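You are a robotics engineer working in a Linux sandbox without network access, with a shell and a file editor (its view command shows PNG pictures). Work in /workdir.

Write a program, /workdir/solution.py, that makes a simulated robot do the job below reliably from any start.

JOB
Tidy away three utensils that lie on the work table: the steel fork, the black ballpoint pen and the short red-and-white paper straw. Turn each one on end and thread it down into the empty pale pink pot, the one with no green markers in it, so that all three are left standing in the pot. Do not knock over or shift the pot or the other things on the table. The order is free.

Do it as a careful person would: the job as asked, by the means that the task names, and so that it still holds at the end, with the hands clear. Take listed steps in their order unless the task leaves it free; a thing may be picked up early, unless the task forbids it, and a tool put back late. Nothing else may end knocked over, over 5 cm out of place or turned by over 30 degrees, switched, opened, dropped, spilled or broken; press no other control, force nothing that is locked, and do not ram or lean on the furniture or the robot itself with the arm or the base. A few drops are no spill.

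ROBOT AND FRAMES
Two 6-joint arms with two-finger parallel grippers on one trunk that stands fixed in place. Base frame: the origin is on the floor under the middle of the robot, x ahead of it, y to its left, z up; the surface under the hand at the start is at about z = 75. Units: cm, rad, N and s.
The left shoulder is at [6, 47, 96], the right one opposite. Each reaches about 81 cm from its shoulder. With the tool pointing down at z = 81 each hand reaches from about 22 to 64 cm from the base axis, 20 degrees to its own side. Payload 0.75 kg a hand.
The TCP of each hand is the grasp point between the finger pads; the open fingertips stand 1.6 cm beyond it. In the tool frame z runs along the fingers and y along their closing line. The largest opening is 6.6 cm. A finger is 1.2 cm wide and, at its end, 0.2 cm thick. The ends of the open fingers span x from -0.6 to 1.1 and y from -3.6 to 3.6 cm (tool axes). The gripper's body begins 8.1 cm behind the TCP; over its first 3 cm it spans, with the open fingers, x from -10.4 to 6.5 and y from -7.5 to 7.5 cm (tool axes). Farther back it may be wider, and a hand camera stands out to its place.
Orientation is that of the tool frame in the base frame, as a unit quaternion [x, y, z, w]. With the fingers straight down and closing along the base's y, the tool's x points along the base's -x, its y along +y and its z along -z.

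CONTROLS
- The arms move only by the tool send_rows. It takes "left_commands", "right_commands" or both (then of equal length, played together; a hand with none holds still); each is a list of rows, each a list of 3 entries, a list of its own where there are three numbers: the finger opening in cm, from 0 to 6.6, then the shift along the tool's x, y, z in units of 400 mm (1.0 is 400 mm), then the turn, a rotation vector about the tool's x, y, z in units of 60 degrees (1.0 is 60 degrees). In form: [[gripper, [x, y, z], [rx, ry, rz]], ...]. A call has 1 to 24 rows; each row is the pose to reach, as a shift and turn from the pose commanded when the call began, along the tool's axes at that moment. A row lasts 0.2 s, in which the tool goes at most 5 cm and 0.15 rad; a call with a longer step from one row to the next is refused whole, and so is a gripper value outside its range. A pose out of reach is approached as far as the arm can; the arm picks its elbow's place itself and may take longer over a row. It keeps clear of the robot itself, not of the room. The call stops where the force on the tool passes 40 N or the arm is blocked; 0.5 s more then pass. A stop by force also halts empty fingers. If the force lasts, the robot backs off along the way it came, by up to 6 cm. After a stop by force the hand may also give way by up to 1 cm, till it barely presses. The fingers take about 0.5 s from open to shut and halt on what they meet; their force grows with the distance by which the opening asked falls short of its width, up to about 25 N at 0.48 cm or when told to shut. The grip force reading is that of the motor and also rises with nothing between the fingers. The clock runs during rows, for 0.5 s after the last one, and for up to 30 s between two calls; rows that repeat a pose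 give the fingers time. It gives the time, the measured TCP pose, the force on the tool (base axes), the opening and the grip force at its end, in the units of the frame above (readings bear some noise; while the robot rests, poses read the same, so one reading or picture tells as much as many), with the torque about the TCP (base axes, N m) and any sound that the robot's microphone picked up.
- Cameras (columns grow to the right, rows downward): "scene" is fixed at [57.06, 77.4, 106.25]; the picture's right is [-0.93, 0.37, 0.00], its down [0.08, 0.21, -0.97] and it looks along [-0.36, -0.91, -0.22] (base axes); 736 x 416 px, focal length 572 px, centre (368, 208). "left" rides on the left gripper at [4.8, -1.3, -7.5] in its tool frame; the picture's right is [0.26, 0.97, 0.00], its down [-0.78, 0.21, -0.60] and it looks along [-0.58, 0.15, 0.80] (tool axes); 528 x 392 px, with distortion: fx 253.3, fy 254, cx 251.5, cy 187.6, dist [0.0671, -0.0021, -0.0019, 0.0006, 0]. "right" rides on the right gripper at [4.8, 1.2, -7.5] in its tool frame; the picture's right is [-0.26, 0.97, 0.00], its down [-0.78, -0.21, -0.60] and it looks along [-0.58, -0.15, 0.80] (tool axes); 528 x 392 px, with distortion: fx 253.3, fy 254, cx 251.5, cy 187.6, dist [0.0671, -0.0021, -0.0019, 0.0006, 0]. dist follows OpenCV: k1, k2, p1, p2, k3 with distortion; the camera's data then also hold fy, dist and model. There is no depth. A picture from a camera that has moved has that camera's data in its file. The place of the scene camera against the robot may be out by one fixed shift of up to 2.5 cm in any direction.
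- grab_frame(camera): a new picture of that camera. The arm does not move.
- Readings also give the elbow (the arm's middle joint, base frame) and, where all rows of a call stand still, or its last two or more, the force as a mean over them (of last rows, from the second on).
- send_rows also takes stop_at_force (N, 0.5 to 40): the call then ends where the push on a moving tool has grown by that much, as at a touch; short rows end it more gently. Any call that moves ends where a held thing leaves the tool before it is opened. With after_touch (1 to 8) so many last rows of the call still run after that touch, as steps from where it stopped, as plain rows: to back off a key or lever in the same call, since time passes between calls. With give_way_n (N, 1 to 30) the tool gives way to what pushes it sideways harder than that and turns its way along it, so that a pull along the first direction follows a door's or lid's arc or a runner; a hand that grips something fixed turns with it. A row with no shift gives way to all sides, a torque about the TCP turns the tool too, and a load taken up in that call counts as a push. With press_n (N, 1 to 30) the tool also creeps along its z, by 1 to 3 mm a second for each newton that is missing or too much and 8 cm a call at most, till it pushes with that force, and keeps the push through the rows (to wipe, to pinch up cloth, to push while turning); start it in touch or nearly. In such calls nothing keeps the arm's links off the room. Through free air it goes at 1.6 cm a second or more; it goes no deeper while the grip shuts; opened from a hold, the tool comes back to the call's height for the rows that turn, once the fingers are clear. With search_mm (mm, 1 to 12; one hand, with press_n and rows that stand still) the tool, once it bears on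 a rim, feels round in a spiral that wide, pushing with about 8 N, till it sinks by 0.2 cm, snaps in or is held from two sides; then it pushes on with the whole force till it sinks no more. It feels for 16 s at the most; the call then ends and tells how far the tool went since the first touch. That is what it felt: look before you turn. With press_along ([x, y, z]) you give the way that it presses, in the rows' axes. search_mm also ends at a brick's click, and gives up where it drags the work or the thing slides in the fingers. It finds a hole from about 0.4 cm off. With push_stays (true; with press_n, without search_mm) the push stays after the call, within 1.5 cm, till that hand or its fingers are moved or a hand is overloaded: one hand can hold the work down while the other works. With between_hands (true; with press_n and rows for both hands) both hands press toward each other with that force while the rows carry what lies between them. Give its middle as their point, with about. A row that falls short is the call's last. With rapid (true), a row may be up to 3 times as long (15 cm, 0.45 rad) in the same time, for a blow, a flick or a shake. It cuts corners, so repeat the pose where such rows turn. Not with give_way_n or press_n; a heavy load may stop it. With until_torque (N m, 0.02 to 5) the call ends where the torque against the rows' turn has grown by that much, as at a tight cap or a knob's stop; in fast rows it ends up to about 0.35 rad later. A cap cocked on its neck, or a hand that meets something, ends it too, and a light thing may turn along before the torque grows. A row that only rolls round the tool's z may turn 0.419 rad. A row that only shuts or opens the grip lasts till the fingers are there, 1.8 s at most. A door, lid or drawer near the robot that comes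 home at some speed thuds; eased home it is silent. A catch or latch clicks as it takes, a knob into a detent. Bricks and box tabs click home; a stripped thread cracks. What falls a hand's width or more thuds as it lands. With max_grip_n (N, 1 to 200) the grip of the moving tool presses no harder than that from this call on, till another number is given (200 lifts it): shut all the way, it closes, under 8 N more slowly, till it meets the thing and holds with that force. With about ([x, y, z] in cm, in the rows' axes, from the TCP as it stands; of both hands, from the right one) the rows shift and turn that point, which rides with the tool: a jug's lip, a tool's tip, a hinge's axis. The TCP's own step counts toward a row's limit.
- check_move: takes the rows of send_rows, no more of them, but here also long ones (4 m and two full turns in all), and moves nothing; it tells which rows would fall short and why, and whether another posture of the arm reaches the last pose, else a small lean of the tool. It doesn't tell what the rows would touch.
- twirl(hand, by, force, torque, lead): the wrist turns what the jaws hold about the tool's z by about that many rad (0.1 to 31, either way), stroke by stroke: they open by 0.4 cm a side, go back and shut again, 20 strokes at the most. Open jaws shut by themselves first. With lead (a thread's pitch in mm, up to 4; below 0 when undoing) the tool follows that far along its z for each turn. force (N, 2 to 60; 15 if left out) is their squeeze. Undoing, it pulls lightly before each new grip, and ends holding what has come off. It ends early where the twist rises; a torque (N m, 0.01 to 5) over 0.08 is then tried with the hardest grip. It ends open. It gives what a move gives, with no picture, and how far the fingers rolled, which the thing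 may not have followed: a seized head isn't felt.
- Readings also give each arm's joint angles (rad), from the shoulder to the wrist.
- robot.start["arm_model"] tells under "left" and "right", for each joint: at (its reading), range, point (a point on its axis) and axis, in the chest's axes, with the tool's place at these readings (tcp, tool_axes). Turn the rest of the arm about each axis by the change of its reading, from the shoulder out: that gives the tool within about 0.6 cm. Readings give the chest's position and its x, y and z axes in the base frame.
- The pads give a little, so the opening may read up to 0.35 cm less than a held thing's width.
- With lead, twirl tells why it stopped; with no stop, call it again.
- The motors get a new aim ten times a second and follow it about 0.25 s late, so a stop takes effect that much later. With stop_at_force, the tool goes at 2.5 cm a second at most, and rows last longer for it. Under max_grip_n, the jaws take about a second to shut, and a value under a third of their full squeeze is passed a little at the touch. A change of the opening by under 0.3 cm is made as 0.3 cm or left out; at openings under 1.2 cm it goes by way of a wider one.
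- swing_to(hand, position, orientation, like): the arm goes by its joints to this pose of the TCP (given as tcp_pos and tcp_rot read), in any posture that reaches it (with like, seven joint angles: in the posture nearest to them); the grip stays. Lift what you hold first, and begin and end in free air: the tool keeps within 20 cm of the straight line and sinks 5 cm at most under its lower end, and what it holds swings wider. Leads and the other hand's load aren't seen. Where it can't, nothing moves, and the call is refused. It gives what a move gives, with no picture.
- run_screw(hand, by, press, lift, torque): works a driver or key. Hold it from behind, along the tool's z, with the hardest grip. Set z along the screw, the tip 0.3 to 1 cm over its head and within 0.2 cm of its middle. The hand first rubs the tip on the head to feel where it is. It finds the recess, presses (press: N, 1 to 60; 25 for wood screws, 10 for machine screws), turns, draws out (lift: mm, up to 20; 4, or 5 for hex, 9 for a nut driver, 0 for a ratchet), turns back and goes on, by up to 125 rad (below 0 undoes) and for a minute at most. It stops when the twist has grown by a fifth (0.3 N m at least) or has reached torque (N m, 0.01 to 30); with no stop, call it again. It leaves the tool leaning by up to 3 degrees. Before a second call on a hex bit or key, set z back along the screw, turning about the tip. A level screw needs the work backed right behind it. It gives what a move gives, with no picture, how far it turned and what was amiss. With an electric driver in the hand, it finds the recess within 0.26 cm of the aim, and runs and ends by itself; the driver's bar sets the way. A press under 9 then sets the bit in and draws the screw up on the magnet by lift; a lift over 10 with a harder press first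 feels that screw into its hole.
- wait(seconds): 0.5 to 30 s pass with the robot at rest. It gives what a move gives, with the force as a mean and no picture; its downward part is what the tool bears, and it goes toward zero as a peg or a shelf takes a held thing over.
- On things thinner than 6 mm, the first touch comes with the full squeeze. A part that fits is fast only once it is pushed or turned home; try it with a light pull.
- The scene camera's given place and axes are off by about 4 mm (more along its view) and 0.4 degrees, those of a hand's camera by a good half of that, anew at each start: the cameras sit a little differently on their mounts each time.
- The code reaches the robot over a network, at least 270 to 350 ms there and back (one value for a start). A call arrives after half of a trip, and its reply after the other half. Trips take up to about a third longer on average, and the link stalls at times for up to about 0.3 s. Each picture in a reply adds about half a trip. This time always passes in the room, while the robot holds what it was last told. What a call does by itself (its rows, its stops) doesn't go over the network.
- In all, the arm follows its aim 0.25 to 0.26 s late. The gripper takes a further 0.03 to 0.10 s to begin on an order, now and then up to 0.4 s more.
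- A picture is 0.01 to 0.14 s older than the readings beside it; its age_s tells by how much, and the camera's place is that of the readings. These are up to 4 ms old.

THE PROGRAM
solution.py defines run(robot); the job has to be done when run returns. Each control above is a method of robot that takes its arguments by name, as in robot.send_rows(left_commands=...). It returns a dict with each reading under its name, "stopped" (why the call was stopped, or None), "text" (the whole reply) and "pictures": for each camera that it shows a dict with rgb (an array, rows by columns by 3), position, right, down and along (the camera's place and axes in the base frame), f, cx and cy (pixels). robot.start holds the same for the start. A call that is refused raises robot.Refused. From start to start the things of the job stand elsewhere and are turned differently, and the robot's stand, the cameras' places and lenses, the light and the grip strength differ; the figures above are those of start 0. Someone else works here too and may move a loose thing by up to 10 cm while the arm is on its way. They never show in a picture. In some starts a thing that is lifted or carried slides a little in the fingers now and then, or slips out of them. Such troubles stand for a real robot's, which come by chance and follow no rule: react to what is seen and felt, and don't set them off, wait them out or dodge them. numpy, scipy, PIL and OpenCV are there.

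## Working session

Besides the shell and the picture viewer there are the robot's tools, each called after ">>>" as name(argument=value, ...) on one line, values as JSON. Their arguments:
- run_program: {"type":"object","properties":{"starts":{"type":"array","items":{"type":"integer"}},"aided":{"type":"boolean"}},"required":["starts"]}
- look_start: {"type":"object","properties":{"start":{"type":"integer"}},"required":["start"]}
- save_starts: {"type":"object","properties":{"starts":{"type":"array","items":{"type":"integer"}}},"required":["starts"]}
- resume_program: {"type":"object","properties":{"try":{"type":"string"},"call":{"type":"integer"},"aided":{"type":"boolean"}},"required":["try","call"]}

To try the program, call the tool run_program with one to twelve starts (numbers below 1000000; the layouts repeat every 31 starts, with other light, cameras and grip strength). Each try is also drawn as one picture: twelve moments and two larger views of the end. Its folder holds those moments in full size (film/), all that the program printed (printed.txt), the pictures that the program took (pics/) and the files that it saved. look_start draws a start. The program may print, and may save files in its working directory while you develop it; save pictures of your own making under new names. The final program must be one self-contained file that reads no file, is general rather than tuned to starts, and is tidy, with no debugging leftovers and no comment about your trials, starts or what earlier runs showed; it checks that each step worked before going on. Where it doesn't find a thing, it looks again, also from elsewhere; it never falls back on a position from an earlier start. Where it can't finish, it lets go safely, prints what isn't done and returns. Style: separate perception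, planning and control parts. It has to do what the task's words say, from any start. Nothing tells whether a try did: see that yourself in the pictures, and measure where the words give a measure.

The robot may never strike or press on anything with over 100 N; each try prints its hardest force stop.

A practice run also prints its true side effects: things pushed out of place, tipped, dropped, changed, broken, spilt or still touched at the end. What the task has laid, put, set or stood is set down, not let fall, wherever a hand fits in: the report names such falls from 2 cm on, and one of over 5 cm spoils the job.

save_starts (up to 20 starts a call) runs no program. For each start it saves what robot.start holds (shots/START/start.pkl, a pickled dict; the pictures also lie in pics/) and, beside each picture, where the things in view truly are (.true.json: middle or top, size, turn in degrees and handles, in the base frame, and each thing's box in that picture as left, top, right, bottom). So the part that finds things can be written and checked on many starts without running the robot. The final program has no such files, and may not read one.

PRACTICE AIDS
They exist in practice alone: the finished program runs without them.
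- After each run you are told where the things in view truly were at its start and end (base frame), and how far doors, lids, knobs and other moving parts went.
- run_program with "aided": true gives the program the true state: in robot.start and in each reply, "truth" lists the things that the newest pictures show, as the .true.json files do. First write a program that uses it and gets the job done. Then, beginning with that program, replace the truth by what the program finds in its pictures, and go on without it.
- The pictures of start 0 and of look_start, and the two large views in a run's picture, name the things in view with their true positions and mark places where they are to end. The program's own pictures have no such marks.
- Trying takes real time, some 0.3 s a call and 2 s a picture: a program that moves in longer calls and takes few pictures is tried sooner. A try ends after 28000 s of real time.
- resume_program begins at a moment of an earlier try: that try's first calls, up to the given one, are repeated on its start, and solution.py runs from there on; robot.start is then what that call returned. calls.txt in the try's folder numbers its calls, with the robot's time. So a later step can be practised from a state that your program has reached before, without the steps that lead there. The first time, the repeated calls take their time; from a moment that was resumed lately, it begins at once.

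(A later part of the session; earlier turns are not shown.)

>>> run_program(starts=[62,63,64,65,67,68,69,70,71,72,73,74], aided=true)

```text
start 62: the program ran to its end; ended at 596 s after 262 calls; force stops 0; side effects: none; picture: runs/014_start62/film.png
truly, at the start (base frame, cm): fork middle [45.1, -8.5, 75.8], turned 0.0 degrees; pot top [28.2, 10.5, 75.7], turned 129.0 degrees; ballpoint pen middle [26.6, 24.7, 75.4], turned 39.0 degrees; paper straw middle [54.4, 9.0, 75.6], turned 28.0 degrees; pen pot middle [28.2, 10.5, 79.4], turned 129.0 degrees; used glove middle [54.1, 24.8, 76.4]; record card middle [54.8, -3.6, 75.1], turned -88.0 degrees; scent menu middle [57.0, 24.7, 75.1], turned -88.0 degrees; metal sheet middle [58.3, 17.4, 75.0], turned -89.0 degrees; instruction card middle [58.5, 11.3, 75.2], turned -90.0 degrees; scent menu middle [59.0, 12.0, 75.1], turned -91.0 degrees; ink pad middle [51.0, 52.5, 75.8], turned -90.0 degrees; jigger middle [67.3, -5.3, 79.3], turned -90.0 degrees; mixing glass middle [74.1, 24.6, 83.2], turned -90.0 degrees; spray button middle [67.5, -29.4, 85.4], slid to -0.0 (shut 0.0, open 0.4); scent strip middle [68.2, 9.1, 75.2], turned 95.0 degrees
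truly, at the end (base frame, cm): fork middle [27.7, 12.8, 82.9], turned -118.0 degrees; pot top [26.2, 10.7, 75.7], turned 125.0 degrees; ballpoint pen middle [27.8, 9.2, 82.7], turned -5.0 degrees; paper straw middle [27.7, 8.3, 80.8], turned -154.0 degrees; rubber stamp middle [44.5, 63.5, 78.9], turned -90.0 degrees; ink pad middle [51.0, 52.5, 75.8], turned -90.0 degrees
truly, parts that move: spray button slides from 0 (shut) to 4 (open) mm: -0 at the start, -0 to -0 on the way, -0 at the end; dial turns from 0 (shut) to 355 (open) degrees: 0 at the start, 0 to 0 on the way, 0 at the end
straw: it is not seen standing in the pot
All three stand in the pot.

start 63: the program ran to its end; ended at 259 s after 126 calls; force stops 0; side effects: none; picture: runs/014_start63/film.png
truly, at the start (base frame, cm): fork middle [45.1, -3.5, 75.8], turned 0.0 degrees; pot top [34.0, 10.4, 75.7], turned 180.0 degrees; ballpoint pen middle [30.9, 38.4, 75.4], turned -63.0 degrees; paper straw middle [58.0, 12.3, 75.6], turned 174.0 degrees; pen pot middle [34.0, 10.4, 79.4], turned 180.0 degrees; record card middle [54.8, 1.4, 75.1], turned -88.0 degrees; used glove middle [54.1, 29.8, 76.4]; scent menu middle [57.0, 29.7, 75.1], turned -88.0 degrees; instruction card middle [58.5, 16.3, 75.2], turned -90.0 degrees; scent menu middle [59.0, 17.0, 75.1], turned -91.0 degrees; metal sheet middle [58.3, 22.4, 75.0], turned -89.0 degrees; jigger middle [67.3, -0.3, 79.3], turned -90.0 degrees; ink pad middle [51.0, 57.5, 75.8], turned -90.0 degrees
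truly, at the end (base frame, cm): fork middle [36.4, 9.6, 83.0], turned 175.0 degrees; pot top [34.0, 10.4, 75.7], turned 180.0 degrees; ballpoint pen middle [35.7, 11.4, 82.4], turned -4.0 degrees; paper straw middle [35.2, 10.7, 80.5], turned -6.0 degrees; rubber stamp middle [44.5, 68.5, 78.9], turned -90.0 degrees; ink pad middle [51.0, 57.5, 75.8], turned -90.0 degrees; dial middle [47.0, 77.5, 79.8], turned to 0.0 degrees (shut 0.0, open 355.0); used glove middle [54.1, 29.8, 76.4]; kitchen timer middle [47.0, 77.5, 76.7], turned -90.0 degrees; metal sheet middle [57.9, -58.8, 75.1], turned -93.0 degrees
truly, parts that move: dial turns from 0 (shut) to 355 (open) degrees: 0 at the start, 0 to 0 on the way, 0 at the end; spray button slides from 0 (shut) to 4 (open) mm: -0 at the start, -0 to -0 on the way, -0 at the end
All three stand in the pot.

start 64: the program ran to its end; ended at 280 s after 135 calls; force stops 0; side effects: none; picture: runs/014_start64/film.png
truly, at the start (base frame, cm): fork middle [45.1, -8.5, 75.8], turned 0.0 degrees; pot top [27.0, 16.5, 75.7], turned 3.0 degrees; ballpoint pen middle [34.1, 39.7, 75.4], turned -61.0 degrees; paper straw middle [57.0, 15.8, 75.6], turned 16.0 degrees; metal sheet middle [57.9, -63.8, 75.1], turned -93.0 degrees; candle jar middle [63.9, -55.1, 79.8], turned -20.0 degrees; used glove middle [54.1, 24.8, 76.4]; scent strip middle [68.3, -44.9, 78.3], turned -120.0 degrees; ink pad middle [51.0, 52.5, 75.8], turned -90.0 degrees; pen pot middle [27.0, 16.5, 79.4], turned 3.0 degrees; scent strip middle [71.2, -45.3, 77.9], turned -100.0 degrees; scent menu middle [57.0, 24.7, 75.1], turned -88.0 degrees; scent strip middle [72.5, -45.5, 78.0], turned -97.0 degrees; rubber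 stamp middle [44.5, 63.5, 78.9], turned -90.0 degrees; dish with the black cherry strip middle [71.8, -41.1, 76.5], turned -90.0 degrees; spray button middle [67.5, -29.4, 85.4], slid to -0.0 (shut 0.0, open 0.4)
truly, at the end (base frame, cm): fork middle [26.6, 19.0, 82.9], turned -90.0 degrees; pot top [27.0, 16.5, 75.7], turned 3.0 degrees; ballpoint pen middle [28.8, 17.0, 82.4], turned -11.0 degrees; paper straw middle [28.3, 16.0, 80.5], turned 163.0 degrees; ink pad middle [51.0, 52.5, 75.8], turned -90.0 degrees; pen pot middle [27.0, 16.5, 79.4], turned 3.0 degrees; metal sheet middle [57.9, -63.8, 75.1], turned -93.0 degrees; candle jar middle [63.9, -55.1, 79.8], turned -20.0 degrees
truly, parts that move: spray button slides from 0 (shut) to 4 (open) mm: -0 at the start, -0 to -0 on the way, -0 at the end; dial turns from 0 (shut) to 355 (open) degrees: 0 at the start, 0 to 0 on the way, 0 at the end
All three stand in the pot.

start 65: the program ran to its end; ended at 345 s after 176 calls; force stops 0; side effects: none; picture: runs/014_start65/film.png
truly, at the start (base frame, cm): fork middle [45.1, -3.5, 75.8], turned 0.0 degrees; pot top [37.9, 4.2, 75.7], turned 90.0 degrees; ballpoint pen middle [30.1, 43.4, 75.4], turned 7.0 degrees; paper straw middle [54.0, 15.9, 75.6], turned -150.0 degrees; used glove middle [54.1, 29.8, 76.4]; pen pot middle [37.9, 4.2, 79.4], turned 90.0 degrees; ink pad middle [51.0, 57.5, 75.8], turned -90.0 degrees; scent menu middle [57.0, 29.7, 75.1], turned -88.0 degrees; metal sheet middle [58.3, 22.4, 75.0], turned -89.0 degrees; rubber stamp middle [44.5, 68.5, 78.9], turned -90.0 degrees; scent menu middle [59.0, 17.0, 75.1], turned -91.0 degrees; instruction card middle [58.5, 16.3, 75.2], turned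 -90.0 degrees; mixing glass middle [74.1, 29.6, 83.2], turned -90.0 degrees; record card middle [54.8, 1.4, 75.1], turned -88.0 degrees; gift card middle [56.0, 69.5, 75.0], turned -86.0 degrees; putty lump middle [73.4, 49.5, 75.8], turned -34.0 degrees
truly, at the end (base frame, cm): fork middle [40.0, 5.7, 82.9], turned -152.0 degrees; pot top [37.9, 4.2, 75.7], turned 90.0 degrees; ballpoint pen middle [40.0, 3.6, 82.7], turned -7.0 degrees; paper straw middle [39.6, 4.4, 80.6], turned 22.0 degrees; rubber stamp middle [44.5, 68.5, 78.9], turned -90.0 degrees; ink pad middle [51.0, 57.5, 75.8], turned -90.0 degrees; dial middle [47.0, 77.5, 79.8], turned to 0.0 degrees (shut 0.0, open 355.0); metal sheet middle [57.9, -58.8, 75.1], turned -93.0 degrees; kitchen timer middle [47.0, 77.5, 76.7], turned -90.0 degrees
truly, parts that move: dial turns from 0 (shut) to 355 (open) degrees: 0 at the start, 0 to 0 on the way, 0 at the end; spray button slides from 0 (shut) to 4 (open) mm: -0 at the start, -0 to -0 on the way, -0 at the end
All three stand in the pot.

start 67: the program ran to its end; ended at 269 s after 133 calls; force stops 0; side effects: none; picture: runs/014_start67/film.png
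truly, at the start (base frame, cm): fork middle [45.1, -3.5, 75.8], turned 0.0 degrees; pot top [37.9, 14.2, 75.7], turned 70.0 degrees; ballpoint pen middle [35.0, 41.1, 75.4], turned 9.0 degrees; paper straw middle [55.9, 16.1, 75.6], turned -165.0 degrees; used glove middle [54.1, 29.8, 76.4]; pen pot middle [37.9, 14.2, 79.4], turned 70.0 degrees; scent menu middle [57.0, 29.7, 75.1], turned -88.0 degrees; metal sheet middle [58.3, 22.4, 75.0], turned -89.0 degrees; ink pad middle [51.0, 57.5, 75.8], turned -90.0 degrees; instruction card middle [58.5, 16.3, 75.2], turned -90.0 degrees; scent menu middle [59.0, 17.0, 75.1], turned -91.0 degrees; mixing glass middle [74.1, 29.6, 83.2], turned -90.0 degrees; rubber stamp middle [44.5, 68.5, 78.9], turned -90.0 degrees; record card middle [54.8, 1.4, 75.1], turned -88.0 degrees; scent strip middle [68.2, 14.1, 75.2], turned 95.0 degrees; putty lump middle [74.4, 47.2, 75.9], turned 16.0 degrees
truly, at the end (base frame, cm): fork middle [39.9, 14.0, 83.4], turned -180.0 degrees; pot top [37.9, 14.2, 75.7], turned 70.0 degrees; ballpoint pen middle [39.7, 14.8, 82.4], turned -173.0 degrees; paper straw middle [38.3, 13.5, 80.2], turned 2.0 degrees; rubber stamp middle [44.5, 68.5, 78.9], turned -90.0 degrees; ink pad middle [51.0, 57.5, 75.8], turned -90.0 degrees; dial middle [47.0, 77.5, 79.8], turned to 0.0 degrees (shut 0.0, open 355.0); metal sheet middle [57.9, -58.8, 75.1], turned -93.0 degrees; used glove middle [54.3, 29.7, 76.4]; kitchen timer middle [47.0, 77.5, 76.7], turned -90.0 degrees; candle jar middle [63.9, -50.1, 79.8], turned -20.0 degrees
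truly, parts that move: dial turns from 0 (shut) to 355 (open) degrees: 0 at the start, 0 to 0 on the way, 0 at the end; spray button slides from 0 (shut) to 4 (open) mm: -0 at the start, -0 to -0 on the way, -0 at the end
All three stand in the pot.

start 68: the program ran to its end; ended at 542 s after 273 calls; force stops 0; side effects: none; picture: runs/014_start68/film.png
truly, at the start (base frame, cm): fork middle [45.1, -18.5, 75.8], turned 0.0 degrees; pot top [24.7, -3.8, 75.7], turned -131.0 degrees; ballpoint pen middle [26.8, 10.2, 75.4], turned 145.0 degrees; paper straw middle [53.1, -0.9, 75.6], turned -46.0 degrees; pen pot middle [24.7, -3.8, 79.4], turned -131.0 degrees; record card middle [54.8, -13.6, 75.1], turned -88.0 degrees; used glove middle [54.1, 14.8, 76.4]; scent menu middle [57.0, 14.7, 75.1], turned -88.0 degrees; metal sheet middle [58.3, 7.4, 75.0], turned -89.0 degrees; instruction card middle [58.5, 1.3, 75.2], turned -90.0 degrees; scent menu middle [59.0, 2.0, 75.1], turned -91.0 degrees; jigger middle [67.3, -15.3, 79.3], turned -90.0 degrees; spray button middle [67.5, -39.4, 85.4], slid to -0.0 (shut 0.0, open 0.4); spray head middle [67.5, -39.4, 80.1], turned -50.0 degrees; spray bottle middle [67.5, -39.4, 79.0], turned -50.0 degrees; wipe sachet middle [70.9, -23.3, 75.1], turned 172.0 degrees
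truly, at the end (base frame, cm): fork middle [24.1, -6.3, 83.2], turned 99.0 degrees; pot top [24.7, -3.8, 75.7], turned -131.0 degrees; ballpoint pen middle [26.2, -4.8, 82.4], turned 166.0 degrees; paper straw middle [25.4, -5.4, 80.6], turned 139.0 degrees
truly, parts that move: spray button slides from 0 (shut) to 4 (open) mm: -0 at the start, -0 to -0 on the way, -0 at the end; dial turns from 0 (shut) to 355 (open) degrees: 0 at the start, 0 to 0 on the way, 0 at the end; kitchen scale tare button slides from 0 (shut) to 2 (open) mm: -0 at the start, -0 to -0 on the way, -0 at the end
fork: the right arm was stopped: stopped in row 15 (right hand): the held thing left the tool; the commanded pose is now the measured one
fork: the right arm was stopped: stopped in row 12 (right hand): the held thing left the tool; the commanded pose is now the measured one
fork: the right arm was stopped: stopped in row 5 (right hand): the held thing left the tool; the commanded pose is now the measured one
fork: the right arm was stopped: stopped in row 7 (right hand): the held thing left the tool; the commanded pose is now the measured one
fork: the left arm was stopped: stopped in row 13 (left hand): the held thing left the tool; the commanded pose is now the measured one
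All three stand in the pot.

start 69: the program ran to its end; ended at 252 s after 128 calls; force stops 0; side effects: none; picture: runs/014_start69/film.png
truly, at the start (base frame, cm): fork middle [45.1, -3.5, 75.8], turned 0.0 degrees; pot top [35.6, 18.8, 75.7], turned -18.0 degrees; ballpoint pen middle [22.7, 29.8, 75.4], turned -125.0 degrees; paper straw middle [63.3, 14.9, 75.6], turned 124.0 degrees; pen pot middle [35.6, 18.8, 79.4], turned -18.0 degrees; used glove middle [54.1, 29.8, 76.4]; record card middle [54.8, 1.4, 75.1], turned -88.0 degrees; scent menu middle [57.0, 29.7, 75.1], turned -88.0 degrees; metal sheet middle [58.3, 22.4, 75.0], turned -89.0 degrees; instruction card middle [58.5, 16.3, 75.2], turned -90.0 degrees; scent menu middle [59.0, 17.0, 75.1], turned -91.0 degrees; jigger middle [67.3, -0.3, 79.3], turned -90.0 degrees; ink pad middle [51.0, 57.5, 75.8], turned -90.0 degrees; spray button middle [67.5, -24.4, 85.4], slid to -0.0 (shut 0.0, open 0.4); spray head middle [67.5, -24.4, 80.1], turned -50.0 degrees; scent strip middle [68.2, 14.1, 75.2], turned 95.0 degrees
truly, at the end (base frame, cm): fork middle [37.8, 18.8, 83.4], turned 159.0 degrees; pot top [35.6, 18.8, 75.7], turned -18.0 degrees; ballpoint pen middle [37.2, 18.2, 82.3], turned 175.0 degrees; paper straw middle [36.2, 17.0, 80.7], turned -42.0 degrees; rubber stamp middle [44.5, 68.5, 78.9], turned -90.0 degrees; ink pad middle [51.0, 57.5, 75.8], turned -90.0 degrees; pen pot middle [35.6, 18.8, 79.4], turned -18.0 degrees; dial middle [47.0, 77.5, 79.8], turned to 0.0 degrees (shut 0.0, open 355.0); metal sheet middle [57.9, -58.8, 75.1], turned -93.0 degrees; kitchen timer middle [47.0, 77.5, 76.7], turned -90.0 degrees; used glove middle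 [54.3, 29.7, 76.4]
truly, parts that move: spray button slides from 0 (shut) to 4 (open) mm: -0 at the start, -0 to -0 on the way, -0 at the end; dial turns from 0 (shut) to 355 (open) degrees: 0 at the start, 0 to 0 on the way, 0 at the end
All three stand in the pot.

start 70: the program ran to its end; ended at 289 s after 137 calls; force stops 0; side effects: none; picture: runs/014_start70/film.png
truly, at the start (base frame, cm): fork middle [45.1, -13.5, 75.8], turned 0.0 degrees; pot top [24.3, 2.6, 75.7], turned 100.0 degrees; ballpoint pen middle [37.0, 16.1, 75.4], turned 41.0 degrees; paper straw middle [58.7, 4.9, 75.6], turned 48.0 degrees; used glove middle [54.1, 19.8, 76.4]; pen pot middle [24.3, 2.6, 79.4], turned 100.0 degrees; scent menu middle [57.0, 19.7, 75.1], turned -88.0 degrees; metal sheet middle [58.3, 12.4, 75.0], turned -89.0 degrees; instruction card middle [58.5, 6.3, 75.2], turned -90.0 degrees; scent menu middle [59.0, 7.0, 75.1], turned -91.0 degrees; record card middle [54.8, -8.6, 75.1], turned -88.0 degrees; ink pad middle [51.0, 47.5, 75.8], turned -90.0 degrees; mixing glass middle [74.1, 19.6, 83.2], turned -90.0 degrees; scent strip middle [68.2, 4.1, 75.2], turned 95.0 degrees; jigger middle [67.3, -10.3, 79.3], turned -90.0 degrees; wick middle [77.0, 7.1, 81.8], turned -90.0 degrees
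truly, at the end (base frame, cm): fork middle [24.0, 5.1, 82.9], turned -84.0 degrees; pot top [24.3, 2.6, 75.7], turned 100.0 degrees; ballpoint pen middle [26.1, 1.3, 82.6], turned 10.0 degrees; paper straw middle [25.2, 3.3, 80.3], turned 157.0 degrees; rubber stamp middle [44.5, 58.5, 78.9], turned -90.0 degrees; ink pad middle [51.0, 47.5, 75.8], turned -90.0 degrees; dial middle [47.0, 67.5, 79.8], turned to 0.0 degrees (shut 0.0, open 355.0); kitchen timer middle [47.0, 67.5, 76.7], turned -90.0 degrees; gift card middle [56.0, 59.5, 75.0], turned -86.0 degrees
truly, parts that move: dial turns from 0 (shut) to 355 (open) degrees: 0 at the start, 0 to 0 on the way, 0 at the end; spray button slides from 0 (shut) to 4 (open) mm: -0 at the start, -0 to -0 on the way, -0 at the end
All three stand in the pot.

start 71: the program ran to its end; ended at 389 s after 207 calls; force stops 0; side effects: none; picture: runs/014_start71/film.png
truly, at the start (base frame, cm): fork middle [45.1, -8.5, 75.8], turned 0.0 degrees; pot top [28.7, 3.3, 75.7], turned 96.0 degrees; ballpoint pen middle [38.1, 20.0, 75.4], turned -154.0 degrees; paper straw middle [62.3, 12.1, 75.6], turned -46.0 degrees; used glove middle [54.1, 24.8, 76.4]; scent menu middle [57.0, 24.7, 75.1], turned -88.0 degrees; pen pot middle [28.7, 3.3, 79.4], turned 96.0 degrees; metal sheet middle [58.3, 17.4, 75.0], turned -89.0 degrees; scent menu middle [59.0, 12.0, 75.1], turned -91.0 degrees; instruction card middle [58.5, 11.3, 75.2], turned -90.0 degrees; ink pad middle [51.0, 52.5, 75.8], turned -90.0 degrees; mixing glass middle [74.1, 24.6, 83.2], turned -90.0 degrees; record card middle [54.8, -3.6, 75.1], turned -88.0 degrees; scent strip middle [68.2, 9.1, 75.2], turned 95.0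 degrees; wick middle [77.0, 12.1, 81.8], turned -90.0 degrees; putty lump middle [74.4, 42.2, 75.9], turned 16.0 degrees
truly, at the end (base frame, cm): fork middle [30.7, 4.9, 82.9], turned -151.0 degrees; pot top [28.7, 3.3, 75.7], turned 96.0 degrees; ballpoint pen middle [30.8, 3.0, 82.6], turned 7.0 degrees; paper straw middle [29.8, 3.8, 80.5], turned -174.0 degrees; rubber stamp middle [44.5, 63.5, 78.9], turned -90.0 degrees; ink pad middle [51.0, 52.5, 75.8], turned -90.0 degrees; dial middle [47.0, 72.5, 79.8], turned to 0.0 degrees (shut 0.0, open 355.0); kitchen timer middle [47.0, 72.5, 76.7], turned -90.0 degrees; gift card middle [56.0, 64.5, 75.0], turned -86.0 degrees
truly, parts that move: dial turns from 0 (shut) to 355 (open) degrees: 0 at the start, 0 to 0 on the way, 0 at the end; spray button slides from 0 (shut) to 4 (open) mm: -0 at the start, -0 to -0 on the way, -0 at the end
fork: the right arm was stopped: stopped in row 5 (right hand): the held thing left the tool; the commanded pose is now the measured one
fork: it seems to have been moved
All three stand in the pot.

start 72: the program ran to its end; ended at 405 s after 199 calls; force stops 0; side effects: none; picture: runs/014_start72/film.png
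truly, at the start (base frame, cm): fork middle [25.9, -37.9, 75.8], turned -45.0 degrees; pot top [22.8, -23.3, 75.7], turned -6.0 degrees; ballpoint pen middle [39.2, 5.1, 75.4], turned 17.0 degrees; paper straw middle [50.9, -35.2, 75.6], turned -107.0 degrees; pen pot middle [22.8, -23.3, 79.4], turned -6.0 degrees; record card middle [36.2, -41.3, 75.1], turned -133.0 degrees; jigger middle [43.9, -51.3, 79.3], turned -135.0 degrees; spray button middle [27.0, -68.5, 85.4], slid to -0.0 (shut 0.0, open 0.4); spray head middle [27.0, -68.5, 80.1], turned -95.0 degrees; instruction card middle [49.3, -33.3, 75.2], turned -135.0 degrees; wipe sachet middle [40.7, -59.5, 75.1], turned 127.0 degrees; scent menu middle [50.2, -33.2, 75.1], turned -136.0 degrees; crumpled tissue middle [48.6, -56.0, 76.3]; spray bottle middle [27.0, -68.5, 79.0], turned -95.0 degrees; scent strip middle [54.7, -41.8, 75.2], turned 50.0 degrees; used glove middle [55.8, -20.7, 76.4]
truly, at the end (base frame, cm): fork middle [25.5, -23.2, 83.0], turned -167.0 degrees; pot top [22.8, -23.3, 75.7], turned -6.0 degrees; ballpoint pen middle [24.2, -22.3, 82.3], turned -169.0 degrees; paper straw middle [23.7, -21.9, 80.6], turned -146.0 degrees; spray button middle [27.0, -68.5, 85.4], slid to -0.0 (shut 0.0, open 0.4); spray head middle [27.0, -68.5, 80.1], turned -95.0 degrees; jigger middle [43.9, -51.3, 79.3], turned -135.0 degrees; spray bottle middle [27.0, -68.5, 79.0], turned -95.0 degrees; record card middle [36.2, -41.3, 75.1], turned -133.0 degrees; wipe sachet middle [40.7, -59.5, 75.1], turned 127.0 degrees; crumpled tissue middle [48.6, -56.0, 76.3]; pen pot middle [22.8, -23.3, 79.4], turned -6.0 degrees; scent strip middle [47.4, -66.2, 77.0], turned 158.0 degrees; scent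 strip middle [46.8, -69.3, 78.1], turned -166.0 degrees; dish with the vanilla bean strip middle [50.0, -66.0, 76.5], turned -135.0 degrees; instruction card middle [49.4, -33.3, 75.2], turned -135.0 degrees
truly, parts that move: spray button slides from 0 (shut) to 4 (open) mm: -0 at the start, -0 to -0 on the way, -0 at the end
All three stand in the pot.

start 73: the program ran to its end; ended at 271 s after 131 calls; force stops 0; side effects: none; picture: runs/014_start73/film.png
truly, at the start (base frame, cm): fork middle [50.1, -3.5, 75.8], turned 0.0 degrees; pot top [34.4, 9.5, 75.7], turned 172.0 degrees; ballpoint pen middle [38.5, 26.3, 75.4], turned 160.0 degrees; paper straw middle [58.8, 17.7, 75.6], turned -84.0 degrees; pen pot middle [34.4, 9.5, 79.4], turned 172.0 degrees; used glove middle [59.1, 29.8, 76.4]; scent menu middle [62.0, 29.7, 75.1], turned -88.0 degrees; metal sheet middle [63.3, 22.4, 75.0], turned -89.0 degrees; record card middle [59.8, 1.4, 75.1], turned -88.0 degrees; ink pad middle [56.0, 57.5, 75.8], turned -90.0 degrees; instruction card middle [63.5, 16.3, 75.2], turned -90.0 degrees; scent menu middle [64.0, 17.0, 75.1], turned -91.0 degrees; rubber stamp middle [49.5, 68.5, 78.9], turned -90.0 degrees; mixing glass middle [79.1, 29.6, 83.2], turned -90.0 degrees; jigger middle [72.3, -0.3, 79.3], turned -90.0 degrees; spray button middle [72.5, -24.4, 85.4], slid to -0.0 (shut 0.0, open 0.4)
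truly, at the end (base frame, cm): fork middle [35.9, 11.6, 83.0], turned -141.0 degrees; pot top [34.4, 9.5, 75.7], turned 172.0 degrees; ballpoint pen middle [36.0, 8.7, 82.3], turned -52.0 degrees; paper straw middle [36.3, 9.3, 80.7], turned 171.0 degrees; ink pad middle [56.0, 57.5, 75.8], turned -90.0 degrees
truly, parts that move: spray button slides from 0 (shut) to 4 (open) mm: -0 at the start, -0 to -0 on the way, -0 at the end
All three stand in the pot.

start 74: the program ran to its end; ended at 440 s after 195 calls; force stops 0; side effects: none; picture: runs/014_start74/film.png
truly, at the start (base frame, cm): fork middle [45.1, -13.5, 75.8], turned 0.0 degrees; pot top [32.2, 5.8, 75.7], turned -48.0 degrees; ballpoint pen middle [36.1, 24.3, 75.4], turned 72.0 degrees; paper straw middle [59.5, 6.4, 75.6], turned -35.0 degrees; pen pot middle [32.2, 5.8, 79.4], turned -48.0 degrees; record card middle [54.8, -8.6, 75.1], turned -88.0 degrees; instruction card middle [58.5, 6.3, 75.2], turned -90.0 degrees; jigger middle [67.3, -10.2, 79.3], turned -90.0 degrees; scent menu middle [59.0, 7.0, 75.1], turned -91.0 degrees; metal sheet middle [58.3, 12.4, 75.0], turned -89.0 degrees; scent strip middle [68.2, 4.1, 75.2], turned 95.0 degrees; used glove middle [54.1, 19.8, 76.4]; wipe sachet middle [70.9, -18.3, 75.1], turned 172.0 degrees; crumpled tissue middle [74.0, -10.2, 76.3]; scent menu middle [57.0, 19.7, 75.1], turned -88.0 degrees; scent strip middle [72.7, 3.3, 75.0], turned 98.0 degrees
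truly, at the end (base frame, cm): fork middle [33.8, 7.8, 82.9], turned -138.0 degrees; pot top [32.2, 5.8, 75.7], turned -48.0 degrees; ballpoint pen middle [34.2, 5.6, 82.4], turned 31.0 degrees; paper straw middle [33.6, 6.6, 80.6], turned -148.0 degrees; rubber stamp middle [44.5, 58.5, 78.9], turned -90.0 degrees; dial middle [47.0, 67.5, 79.8], turned to 0.0 degrees (shut 0.0, open 355.0); ink pad middle [51.0, 47.5, 75.8], turned -90.0 degrees; kitchen timer middle [47.0, 67.5, 76.7], turned -90.0 degrees; gift card middle [56.0, 59.5, 75.0], turned -86.0 degrees
truly, parts that move: dial turns from 0 (shut) to 355 (open) degrees: 0 at the start, 0 to 0 on the way, 0 at the end; kitchen scale tare button slides from 0 (shut) to 2 (open) mm: -0 at the start, -0 to -0 on the way, -0 at the end; spray button slides from 0 (shut) to 4 (open) mm: -0 at the start, -0 to -0 on the way, -0 at the end
fork: it is not seen standing in the pot
All three stand in the pot.
```

```bash
cd /workdir; sort -k2 -n /tmp/mem.txt | tail -1; python lib/summ.py 014
```

```text
19:37:26 3044 36
== 014_start62 layout 0 | straw: it is not seen standing in the pot / All three stand in the pot.
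   Ls1.02 Lp0.97 Lf0.67 P0.99 P0.99 Ls1.09 
    40 grasp straw left lean 40 cost 2.5 p0.93 z-0.18 g0.67 t0/-0(-0.2) t72/65(-0.4) P0.89 ins40 t87/80(-0.3) P0.99 Ss0.37 P1. Ss0.33 P1. Ss0.37 Ls0.39 Lp0.98 Lf0.65 P0.67 P1. Ls0.81 Ls0.96 Ls- Ls1.07 Ls0.6 Ls1.09 P1. Ss0.29 P1. Ss0.20 P1. Ss0.85 Lp0.88 
   141 grasp pen left lean 40 cost 1.3 p0.92 z-0.24 g0.67 t1/1(-0.4) t65/65(+0.1) P0.95 ins40 <<165 MOVED pen pot [28.2, 10.5, 79.4] [26.2, 10.7, 79.4]>> t53/80(+1.8) P0.92 Ss1.10 Sp1.00 Lf0.88 
   174 grasp fork right lean 35 cost 6.7 p0.83 z-0.25 <<190 MOVED record card [54.8, -3.6, 75.1] [54.8, -3.1, 75.1]>> g0.78 t0/4(-0.1) t60/64(+0.0) P0.96 ins40 t75/80(+0.0) P0.96 Ss0.26 Sf0.87 Sp1.00 P0.92 Sf0.89 Ss0.49 Sp1.00 P0.95 Ss0.46 Sf0.64 Sp1.00 P0.92 Ss0.58 Sf0.87 Sp0.79 Ls- P0.87 P0.92 P0.9 Ss0.57 Sf0.88 Sp1.00 P0.96 Ss0.46 Sf0.64 Sp1.00 P0.92 Ss0.64 Sf0.88 Sp0.72 P0.9 Sf0.89 Ss0.47 Sp1.00 P0.96 Ss0.40 Sf0.64 Sp1.00 P0.93 Ss0.62 Sf0.87 Sp0.78
== 014_start63 layout 1 | All three stand in the pot.
   Ls0.92 Lp0.77 Lf0.79 P0.99 P1. Ls1.07 
    40 grasp straw left lean 35 cost 3.6 p1.10 z0.3 g0.68 t2/-1(-0.7) t61/60(-0.5) P0.97 ins39 t76/74(-0.4) P0.97 Ss1.14 Lp0.93 
    69 grasp pen left lean 40 cost 2.4 p0.85 z0.06 g0.68 t1/1(-0.5) t67/65(-0.5) P0.98 ins40 t82/80(-0.2) P0.94 Sp0.95 Ss1.16 Lf0.92 
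    97 grasp fork left lean 35 cost 6.0 p0.85 z-0.07 <<111 MOVED record card [54.8, 1.4, 75.1] [54.8, 1.1, 75.0]>> g0.78 t0/5(-0.2) t86/64(-1.2) P0.96 ins40 t86/80(-1.1) P0.88 Sf0.83 Sp0.77 Ss1.24 P0.9 Sp0.68 Ss1.20 Sf0.67
== 014_start64 layout 2 | All three stand in the pot.
   Ls0.97 Lp0.99 Lf0.69 P1. P0.99 Ls1.05 
    40 grasp straw left lean 35 cost 3.5 p0.83 z0.32 g0.64 t0/-0(-0.7) t60/60(-0.2) P1. ins39 t75/74(-0.1) P0.98 Ss0.97 Lp0.94 
    71 grasp pen left lean 40 cost 3.8 p0.90 z0.07 g0.67 t2/0(-0.6) t65/65(-0.1) P1. ins40 t80/80(+0.1) P0.95 Ss0.93 Sp1.00 Lf0.87 
   104 grasp fork right lean 30 cost 6.2 p0.84 z-0.11 <<119 MOVED record card [54.8, -3.6, 75.1] [54.8, -3.3, 75.1]>> g0.8 t1/4(-0.5) t55/60(-0.2) P0.98 ins45 t76/80(-0.1) P0.93 Sf0.86 Ss1.04 Sp0.68 P0.92 Sp0.80 Sf0.84 Ss1.03
== 014_start65 layout 3 | All three stand in the pot.
   Ls1.03 Lp1. Lf0.7 P1. P0.99 Ls1.09 
    40 grasp straw left lean 25 cost 4.7 p1.11 z0.14 g0.65 t0/-0(-0.4) t50/50(-0.4) P0.84 ins49 t74/74(-0.1) P0.97 Ss1.12 Lp1. 
    67 grasp pen left lean 35 cost 17.7 p1.00 z-0.07 g0.68 t2/1(-0.3) t60/60(-0.1) P0.97 ins45 t80/80(+0.1) P0.95 Sp1.00 Ss1.26 Lf0.8 
    98 grasp fork right lean 10 cost 16.8 p0.77 z-0.29 z-0.29 <<120 MOVED record card [55.1, 1.6, 75.1] [55.1, 1.0, 75.0]>> g1.16 t0/5(+0.2) <<122 lay [ 49.57 -16.07 76.82]>> z-0.35 t0/5(+0.1) Lf0.99 
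   140 grasp fork right lean 35 cost 3.2 p0.96 z-0.27 g0.82 t1/4(+0.0) t59/64(+0.1) P0.92 ins40 t74/80(+0.2) P0.93 Sp1.00 Sf0.76 Ss1.07 P0.89 Sp0.94 Sf0.39 Ss1.18 P0.93 Sp0.99 Sf0.68 Ss1.19
== 014_start67 layout 5 | All three stand in the pot.
   Ls0.89 Lp0.98 Lf0.78 P0.72 P1. Ls1. 
    40 grasp straw left lean 15 cost 10.2 p0.95 z0.02 g0.66 t4/-1(-0.5) t41/40(-0.6) P0.84 ins53 t70/68(-0.4) P0.98 Ss1.10 Lp0.96 
    67 grasp pen left lean 40 cost 20.8 p1.00 z-0.21 g0.67 t1/-1(-0.5) t66/65(-0.4) P0.97 ins40 t81/80(-0.3) P0.93 Sp0.99 Ss1.10 Lf0.89 
    96 grasp fork left lean 40 cost 4.9 p0.71 z-0.04 <<109 MOVED record card [54.8, 1.4, 75.1] [54.8, 1.1, 75.0]>> g0.77 t0/5(-0.2) t65/69(-0.2) P0.94 ins35 t74/80(-0.1) P0.94 Sp0.82 Ss0.98 Sf0.62 P0.93 Sp0.51 Ss1.05 Sf0.74 P0.92 Sp0.42 Ss1.08 Sf0.47 P0.92 Sp0.45 Ss1.00 Sf0.63 P0.8 Sp0.99 Ss1.00 Sf0.69
== 014_start68 layout 6 | fork: the right arm was stopped: stopped in row 15 (right hand): the held thing left the tool; the commanded pose is now the measured one / fork: the right arm was stopped: stopped in row 12 (right hand): the held thing left the tool; the commanded pose is now the measured one / fork: the right arm was stopped: stopped in row 5 (right hand): the held thing left the tool; the commanded pose is now the measured one / fork: the right arm was stopped: stopped in row 7 (right hand): the held thing left the tool; the commanded pose is now the measured one / fork: the left arm was stopped: stopped in row 13 (left hand): the held thing left the tool; the commanded pose is now the measured one / All three stand in the pot.
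   Ls0.79 Lp0.94 Lf0.87 P0.78 P1. Ls0.76 
    40 grasp straw left lean 35 cost 3.1 p0.69 z-0.01 z-0.01 g0.67 t2/-0(-0.2) t63/60(-0.8) P0.92 ins39 t77/74(-0.7) P0.96 Ss0.80 Lp1. 
    80 grasp pen left lean 40 cost 3.2 p1.00 z-0.12 g0.67 t2/0(-0.8) t68/65(-0.9) P0.98 ins40 t83/80(-0.6) P0.91 Sp1.00 Ss0.79 Lf0.8 
   110 grasp fork right lean 35 cost 3.3 p0.78 z-0.28 g0.77 t1/4(-0.2) <<130 send_rows STOPPED stopped in row 15 (right hand): the held thing left the tool; the commanded pose is now the measured one>> t173/34(-15.9) Lf0.8 Lf0.88 
   138 grasp fork right lean 35 cost 5.4 p0.84 z-0.09 z-0.09 <<163 MOVED instruction card [58.7, 0.9, 75.2] [58.2, 0.8, 75.2]>> <<163 MOVED used glove [54.2, 14.6, 76.4] [53.8, 14.4, 76.4]>> g0.64 t174/5(-1.3) <<166 send_rows STOPPED stopped in row 12 (right hand): the held thing left the tool; the commanded pose is now the measured one>> t175/44(-13.9) Lf0.86 Lf0.85 
   174 grasp fork right lean 35 cost 3.5 p0.82 z-0.18 <<190 MOVED fork [37.9, -1.5, 75.3] [37.4, -0.6, 75.3] 127.0 126.0>> g0.58 <<191 send_rows STOPPED stopped in row 5 (right hand): the held thing left the tool; the commanded pose is now the measured one>> t175/5(-3.5) Lf0.79 
   197 grasp fork right lean 35 cost 3.5 p0.82 z-0.1 g0.7 t175/5(-1.3) <<216 send_rows STOPPED stopped in row 7 (right hand): the held thing left the tool; the commanded pose is now the measured one>> t175/22(-11.7) Lf0.85 Lf0.9 
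   226 grasp fork left lean 15 cost 11.0 p0.83 z-0.09 <<237 MOVED fork [37.2, 1.4, 75.3] [35.9, 1.9, 75.3] 169.0 169.0>> g0.61 t175/4(-1.5) t137/45(-1.8) P0.92 ins54 <<246 send_rows STOPPED stopped in row 13 (left hand): the held thing left the tool; the commanded pose is now the measured one>> t121/75(-1.9) Lf0.47 Lf0.53 Lf0.46 P0.9 Sp0.57 Sf0.43 Ss0.90 P0.89 Sp1.00 Sf0.58 Ss0.89 P0.79 Sp1.00 Sf0.67 Ss0.76 P0.89 Sp0.99 Ss0.90 Sf0.45 P0.89 Sp1.00 Sf0.61 Ss0.87 P0.82 Sp1.00 Sf0.70 Ss0.74
== 014_start69 layout 7 | All three stand in the pot.
   Ls0.94 Lp0.97 Lf0.78 P1. P1. Ls1.04 
    40 grasp straw left lean 30 cost 4.2 p1.11 z0.39 g0.65 t1/-1(-1.0) t56/55(-0.5) P0.99 ins44 t75/74(-0.3) P0.98 Ss1.24 Lp0.86 
    65 grasp pen left lean 40 cost 21.8 p0.78 z0.16 g0.71 t15/1(-0.6) t64/65(-0.2) P0.98 ins40 t79/80(-0.2) P0.98 Sp1.00 Ss1.11 Lf0.89 
    92 grasp fork left lean 40 cost 7.2 p0.79 z-0.1 g0.71 t7/5(-0.3) t65/70(-0.5) P0.94 ins35 t75/80(-0.6) P0.91 Sp0.35 Ss0.99 Sf0.70 P0.93 Sp0.35 Ss1.08 Sf0.72 P0.94 Sp0.31 Ss0.80 Sf0.68 P0.87 Sp0.83 Ss1.00 Sf0.61
== 014_start70 layout 8 | All three stand in the pot.
   Ls0.88 Lp0.93 Lf0.68 P0.73 P1. Ls1.06 
    42 grasp straw right lean 35 cost 7.8 p0.89 z0.05 << 60 MOVED instruction card [58.6, 6.5, 75.2] [58.9, 6.3, 75.2]>> g0.67 t3/-1(-0.5) t60/60(-0.3) P0.98 ins39 t74/74(-0.2) P0.98 Ss0.95 Lp0.88 
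    76 grasp pen left lean 35 cost 4.5 p0.98 z-0.05 g0.67 t1/0(-0.5) t59/59(-0.3) P0.98 ins39 t73/74(-0.2) P0.94 Ss0.86 Sp0.95 Lf0.85 
   106 grasp fork right lean 40 cost 6.5 p0.82 z-0.2 <<122 MOVED record card [54.8, -8.6, 75.1] [54.8, -8.3, 75.1]>> g0.75 t1/4(-0.3) t65/70(-0.4) P0.94 ins35 t76/80(-0.3) P0.95 Ss0.82 Sf0.86 Sp0.92 P0.93 Sf0.64 Ss0.89 Sp0.76
== 014_start71 layout 9 | fork: the right arm was stopped: stopped in row 5 (right hand): the held thing left the tool; the commanded pose is now the measured one / fork: it seems to have been moved / All three stand in the pot.
   Ls0.75 Lp0.94 Lf0.67 P1. P1. Ls0.95 
    40 grasp straw left lean 35 cost 4.2 p0.74 z0.23 g0.66 t0/-1(-0.8) t65/60(-0.5) P1. ins39 t79/74(-0.4) P0.97 Ss0.84 Lp0.98 
    68 grasp pen left lean 40 cost 3.1 p1.00 z-0.01 g0.7 t13/0(-0.5) t65/65(+0.0) P1. ins40 t80/80(+0.1) P0.95 Ss0.93 Sp0.97 Lf0.82 
    99 grasp fork right lean 35 cost 2.8 p0.81 z-0.27 g0.78 t0/4(+0.0) <<118 send_rows STOPPED stopped in row 5 (right hand): the held thing left the tool; the commanded pose is now the measured one>> t0/5(-11.5) Lf0.76 
   124 grasp fork right lean 30 cost 11.7 p0.70 z-0.15 <<139 MOVED record card [54.8, -3.6, 75.1] [54.8, -4.1, 75.0]>> g0.77 t1/6(+0.1) <<141 lay [ 39.52 -18.79 76.91]>> z-0.15 t0/5(+0.0) Lf0.92 
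   159 grasp fork right lean 35 cost 2.1 <<160 MOVED fork [39.2, -18.7, 75.7] [45.4, -13.2, 75.7] 0.0 0.0>> <<161 MOVED fork [45.4, -13.2, 75.7] [46.6, -12.1, 75.7] 0.0 0.0>> p0.01 Lf0.71 Lf0.99 
   170 grasp fork right lean 35 cost 2.8 p0.94 z-0.28 g0.8 t0/5(-0.1) t60/65(-0.1) P0.95 ins40 t76/80(+0.0) P0.92 Ss0.95 Sp0.93 Sf0.77 P0.9 Sp0.70 Ss0.87 Sf0.47 P0.95 Ss1.03 Sp0.95 Sf0.83
== 014_start72 layout 10 | All three stand in the pot.
   Ls0.85 Lp0.99 Lf0.9 P1. P1. Ls0.99 
    39 grasp straw right lean 35 cost 5.0 p0.73 z-0.05 g0.67 t3/0(-0.2) t60/60(+0.1) P0.93 ins39 t74/74(+0.2) P1. Ss1.03 Lp1. 
    69 grasp pen left lean -30 cost 14.9 p0.95 z0.02 g0.67 t0/-0(-0.4) << 85 lay [47.93 5.05 76.49]>> z-0.1 t1/0(-0.4) Lp0.98 
   103 grasp pen right lean 40 cost 1.9 p1.00 z-0.37 g0.74 t29/-1(-0.5) t69/65(-0.4) P0.95 ins40 t82/80(-0.2) P0.93 Ss1.04 Sp0.97 Lf0.85 
   134 grasp fork right lean -10 cost 19.9 p0.90 z-0.32 g0.89 t1/4(-0.1) <<150 lay [ 37.73 -15.46 76.68]>> z-0.27 t0/5(+0.1) Lf0.97 
   167 grasp fork right lean 35 cost 7.5 p0.83 z-0.23 g0.72 t1/4(-0.1) t60/65(-0.1) P0.93 ins40 t75/80(-0.1) P0.94 Ss0.87 Sf0.83 Sp0.89 P0.93 Ss0.96 Sf0.57 Sp0.75 P0.96 Ss0.95 Sf0.84 Sp0.80
== 014_start73 layout 11 | All three stand in the pot.
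   Ls0.95 Lp0.97 Lf0.8 P0.98 P1. Ls1.04 
    40 grasp straw left lean 30 cost 4.2 p0.77 z0.56 g0.65 t1/-1(-1.0) t61/55(-0.3) P0.94 ins44 t80/74(-0.1) P0.96 Ss0.94 Lp1. 
    65 grasp pen left lean 40 cost 3.0 p0.97 z0.01 g0.68 t2/-1(-0.9) t66/65(-0.1) P0.99 ins40 t82/80(+0.1) P0.95 Sp0.99 Ss1.02 Lf0.9 
    97 grasp fork right lean 30 cost 6.9 p0.81 z-0.5 <<112 MOVED record card [59.8, 1.4, 75.1] [59.8, 1.9, 75.1]>> g0.76 t1/5(+0.2) t49/60(+0.5) P0.95 ins45 t70/80(+0.2) P0.93 Sp1.00 Ss0.77 Sf0.87 P0.93 Ss0.93 Sp1.00 Sf0.59 P0.92 Sp0.95 Ss0.92 Sf0.86
== 014_start74 layout 12 | fork: it is not seen standing in the pot / All three stand in the pot.
   Ls0.98 Lp0.99 Lf0.84 P1. P1. Ls1.07 
    40 grasp straw left lean 30 cost 4.3 p0.86 z0.29 g0.65 t0/-1(-0.8) t58/54(-0.5) P0.95 ins44 t77/74(-0.1) P0.97 Ss1.09 Lp1. 
    67 grasp pen left lean 40 cost 15.8 p0.99 z0.07 g0.67 t0/0(-0.6) t65/65(+0.1) P0.98 ins40 t81/80(+0.0) P0.94 Sp0.96 Ss1.01 Lf0.84 
    94 grasp fork right lean 35 cost 2.1 p0.82 z-0.11 g0.79 t0/4(-0.3) t60/65(-0.2) P0.95 ins40 t76/80(-0.1) P0.93 Sp0.99 Sf0.55 Ss0.95 P0.93 Sp0.95 Sf0.53 Ss0.86 P0.92 Sp1.00 Sf0.57 Ss1.00 Lf0.61 P0.7 P0.91 Lf0.55 Lf0.56 Lf0.57 Lf0.62 Lf0.49 Lf0.43 Lf0.42 Lf0.77 Lf0.56 Lf0.54 P0.92 Sp0.70 Sf0.35 Ss0.88 P0.95 Sp0.99 Sf0.74 Ss1.11 P0.91 Sp0.70 Sf0.34 Ss0.90 P0.94 Sp1.00 Sf0.75 Ss1.13
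```

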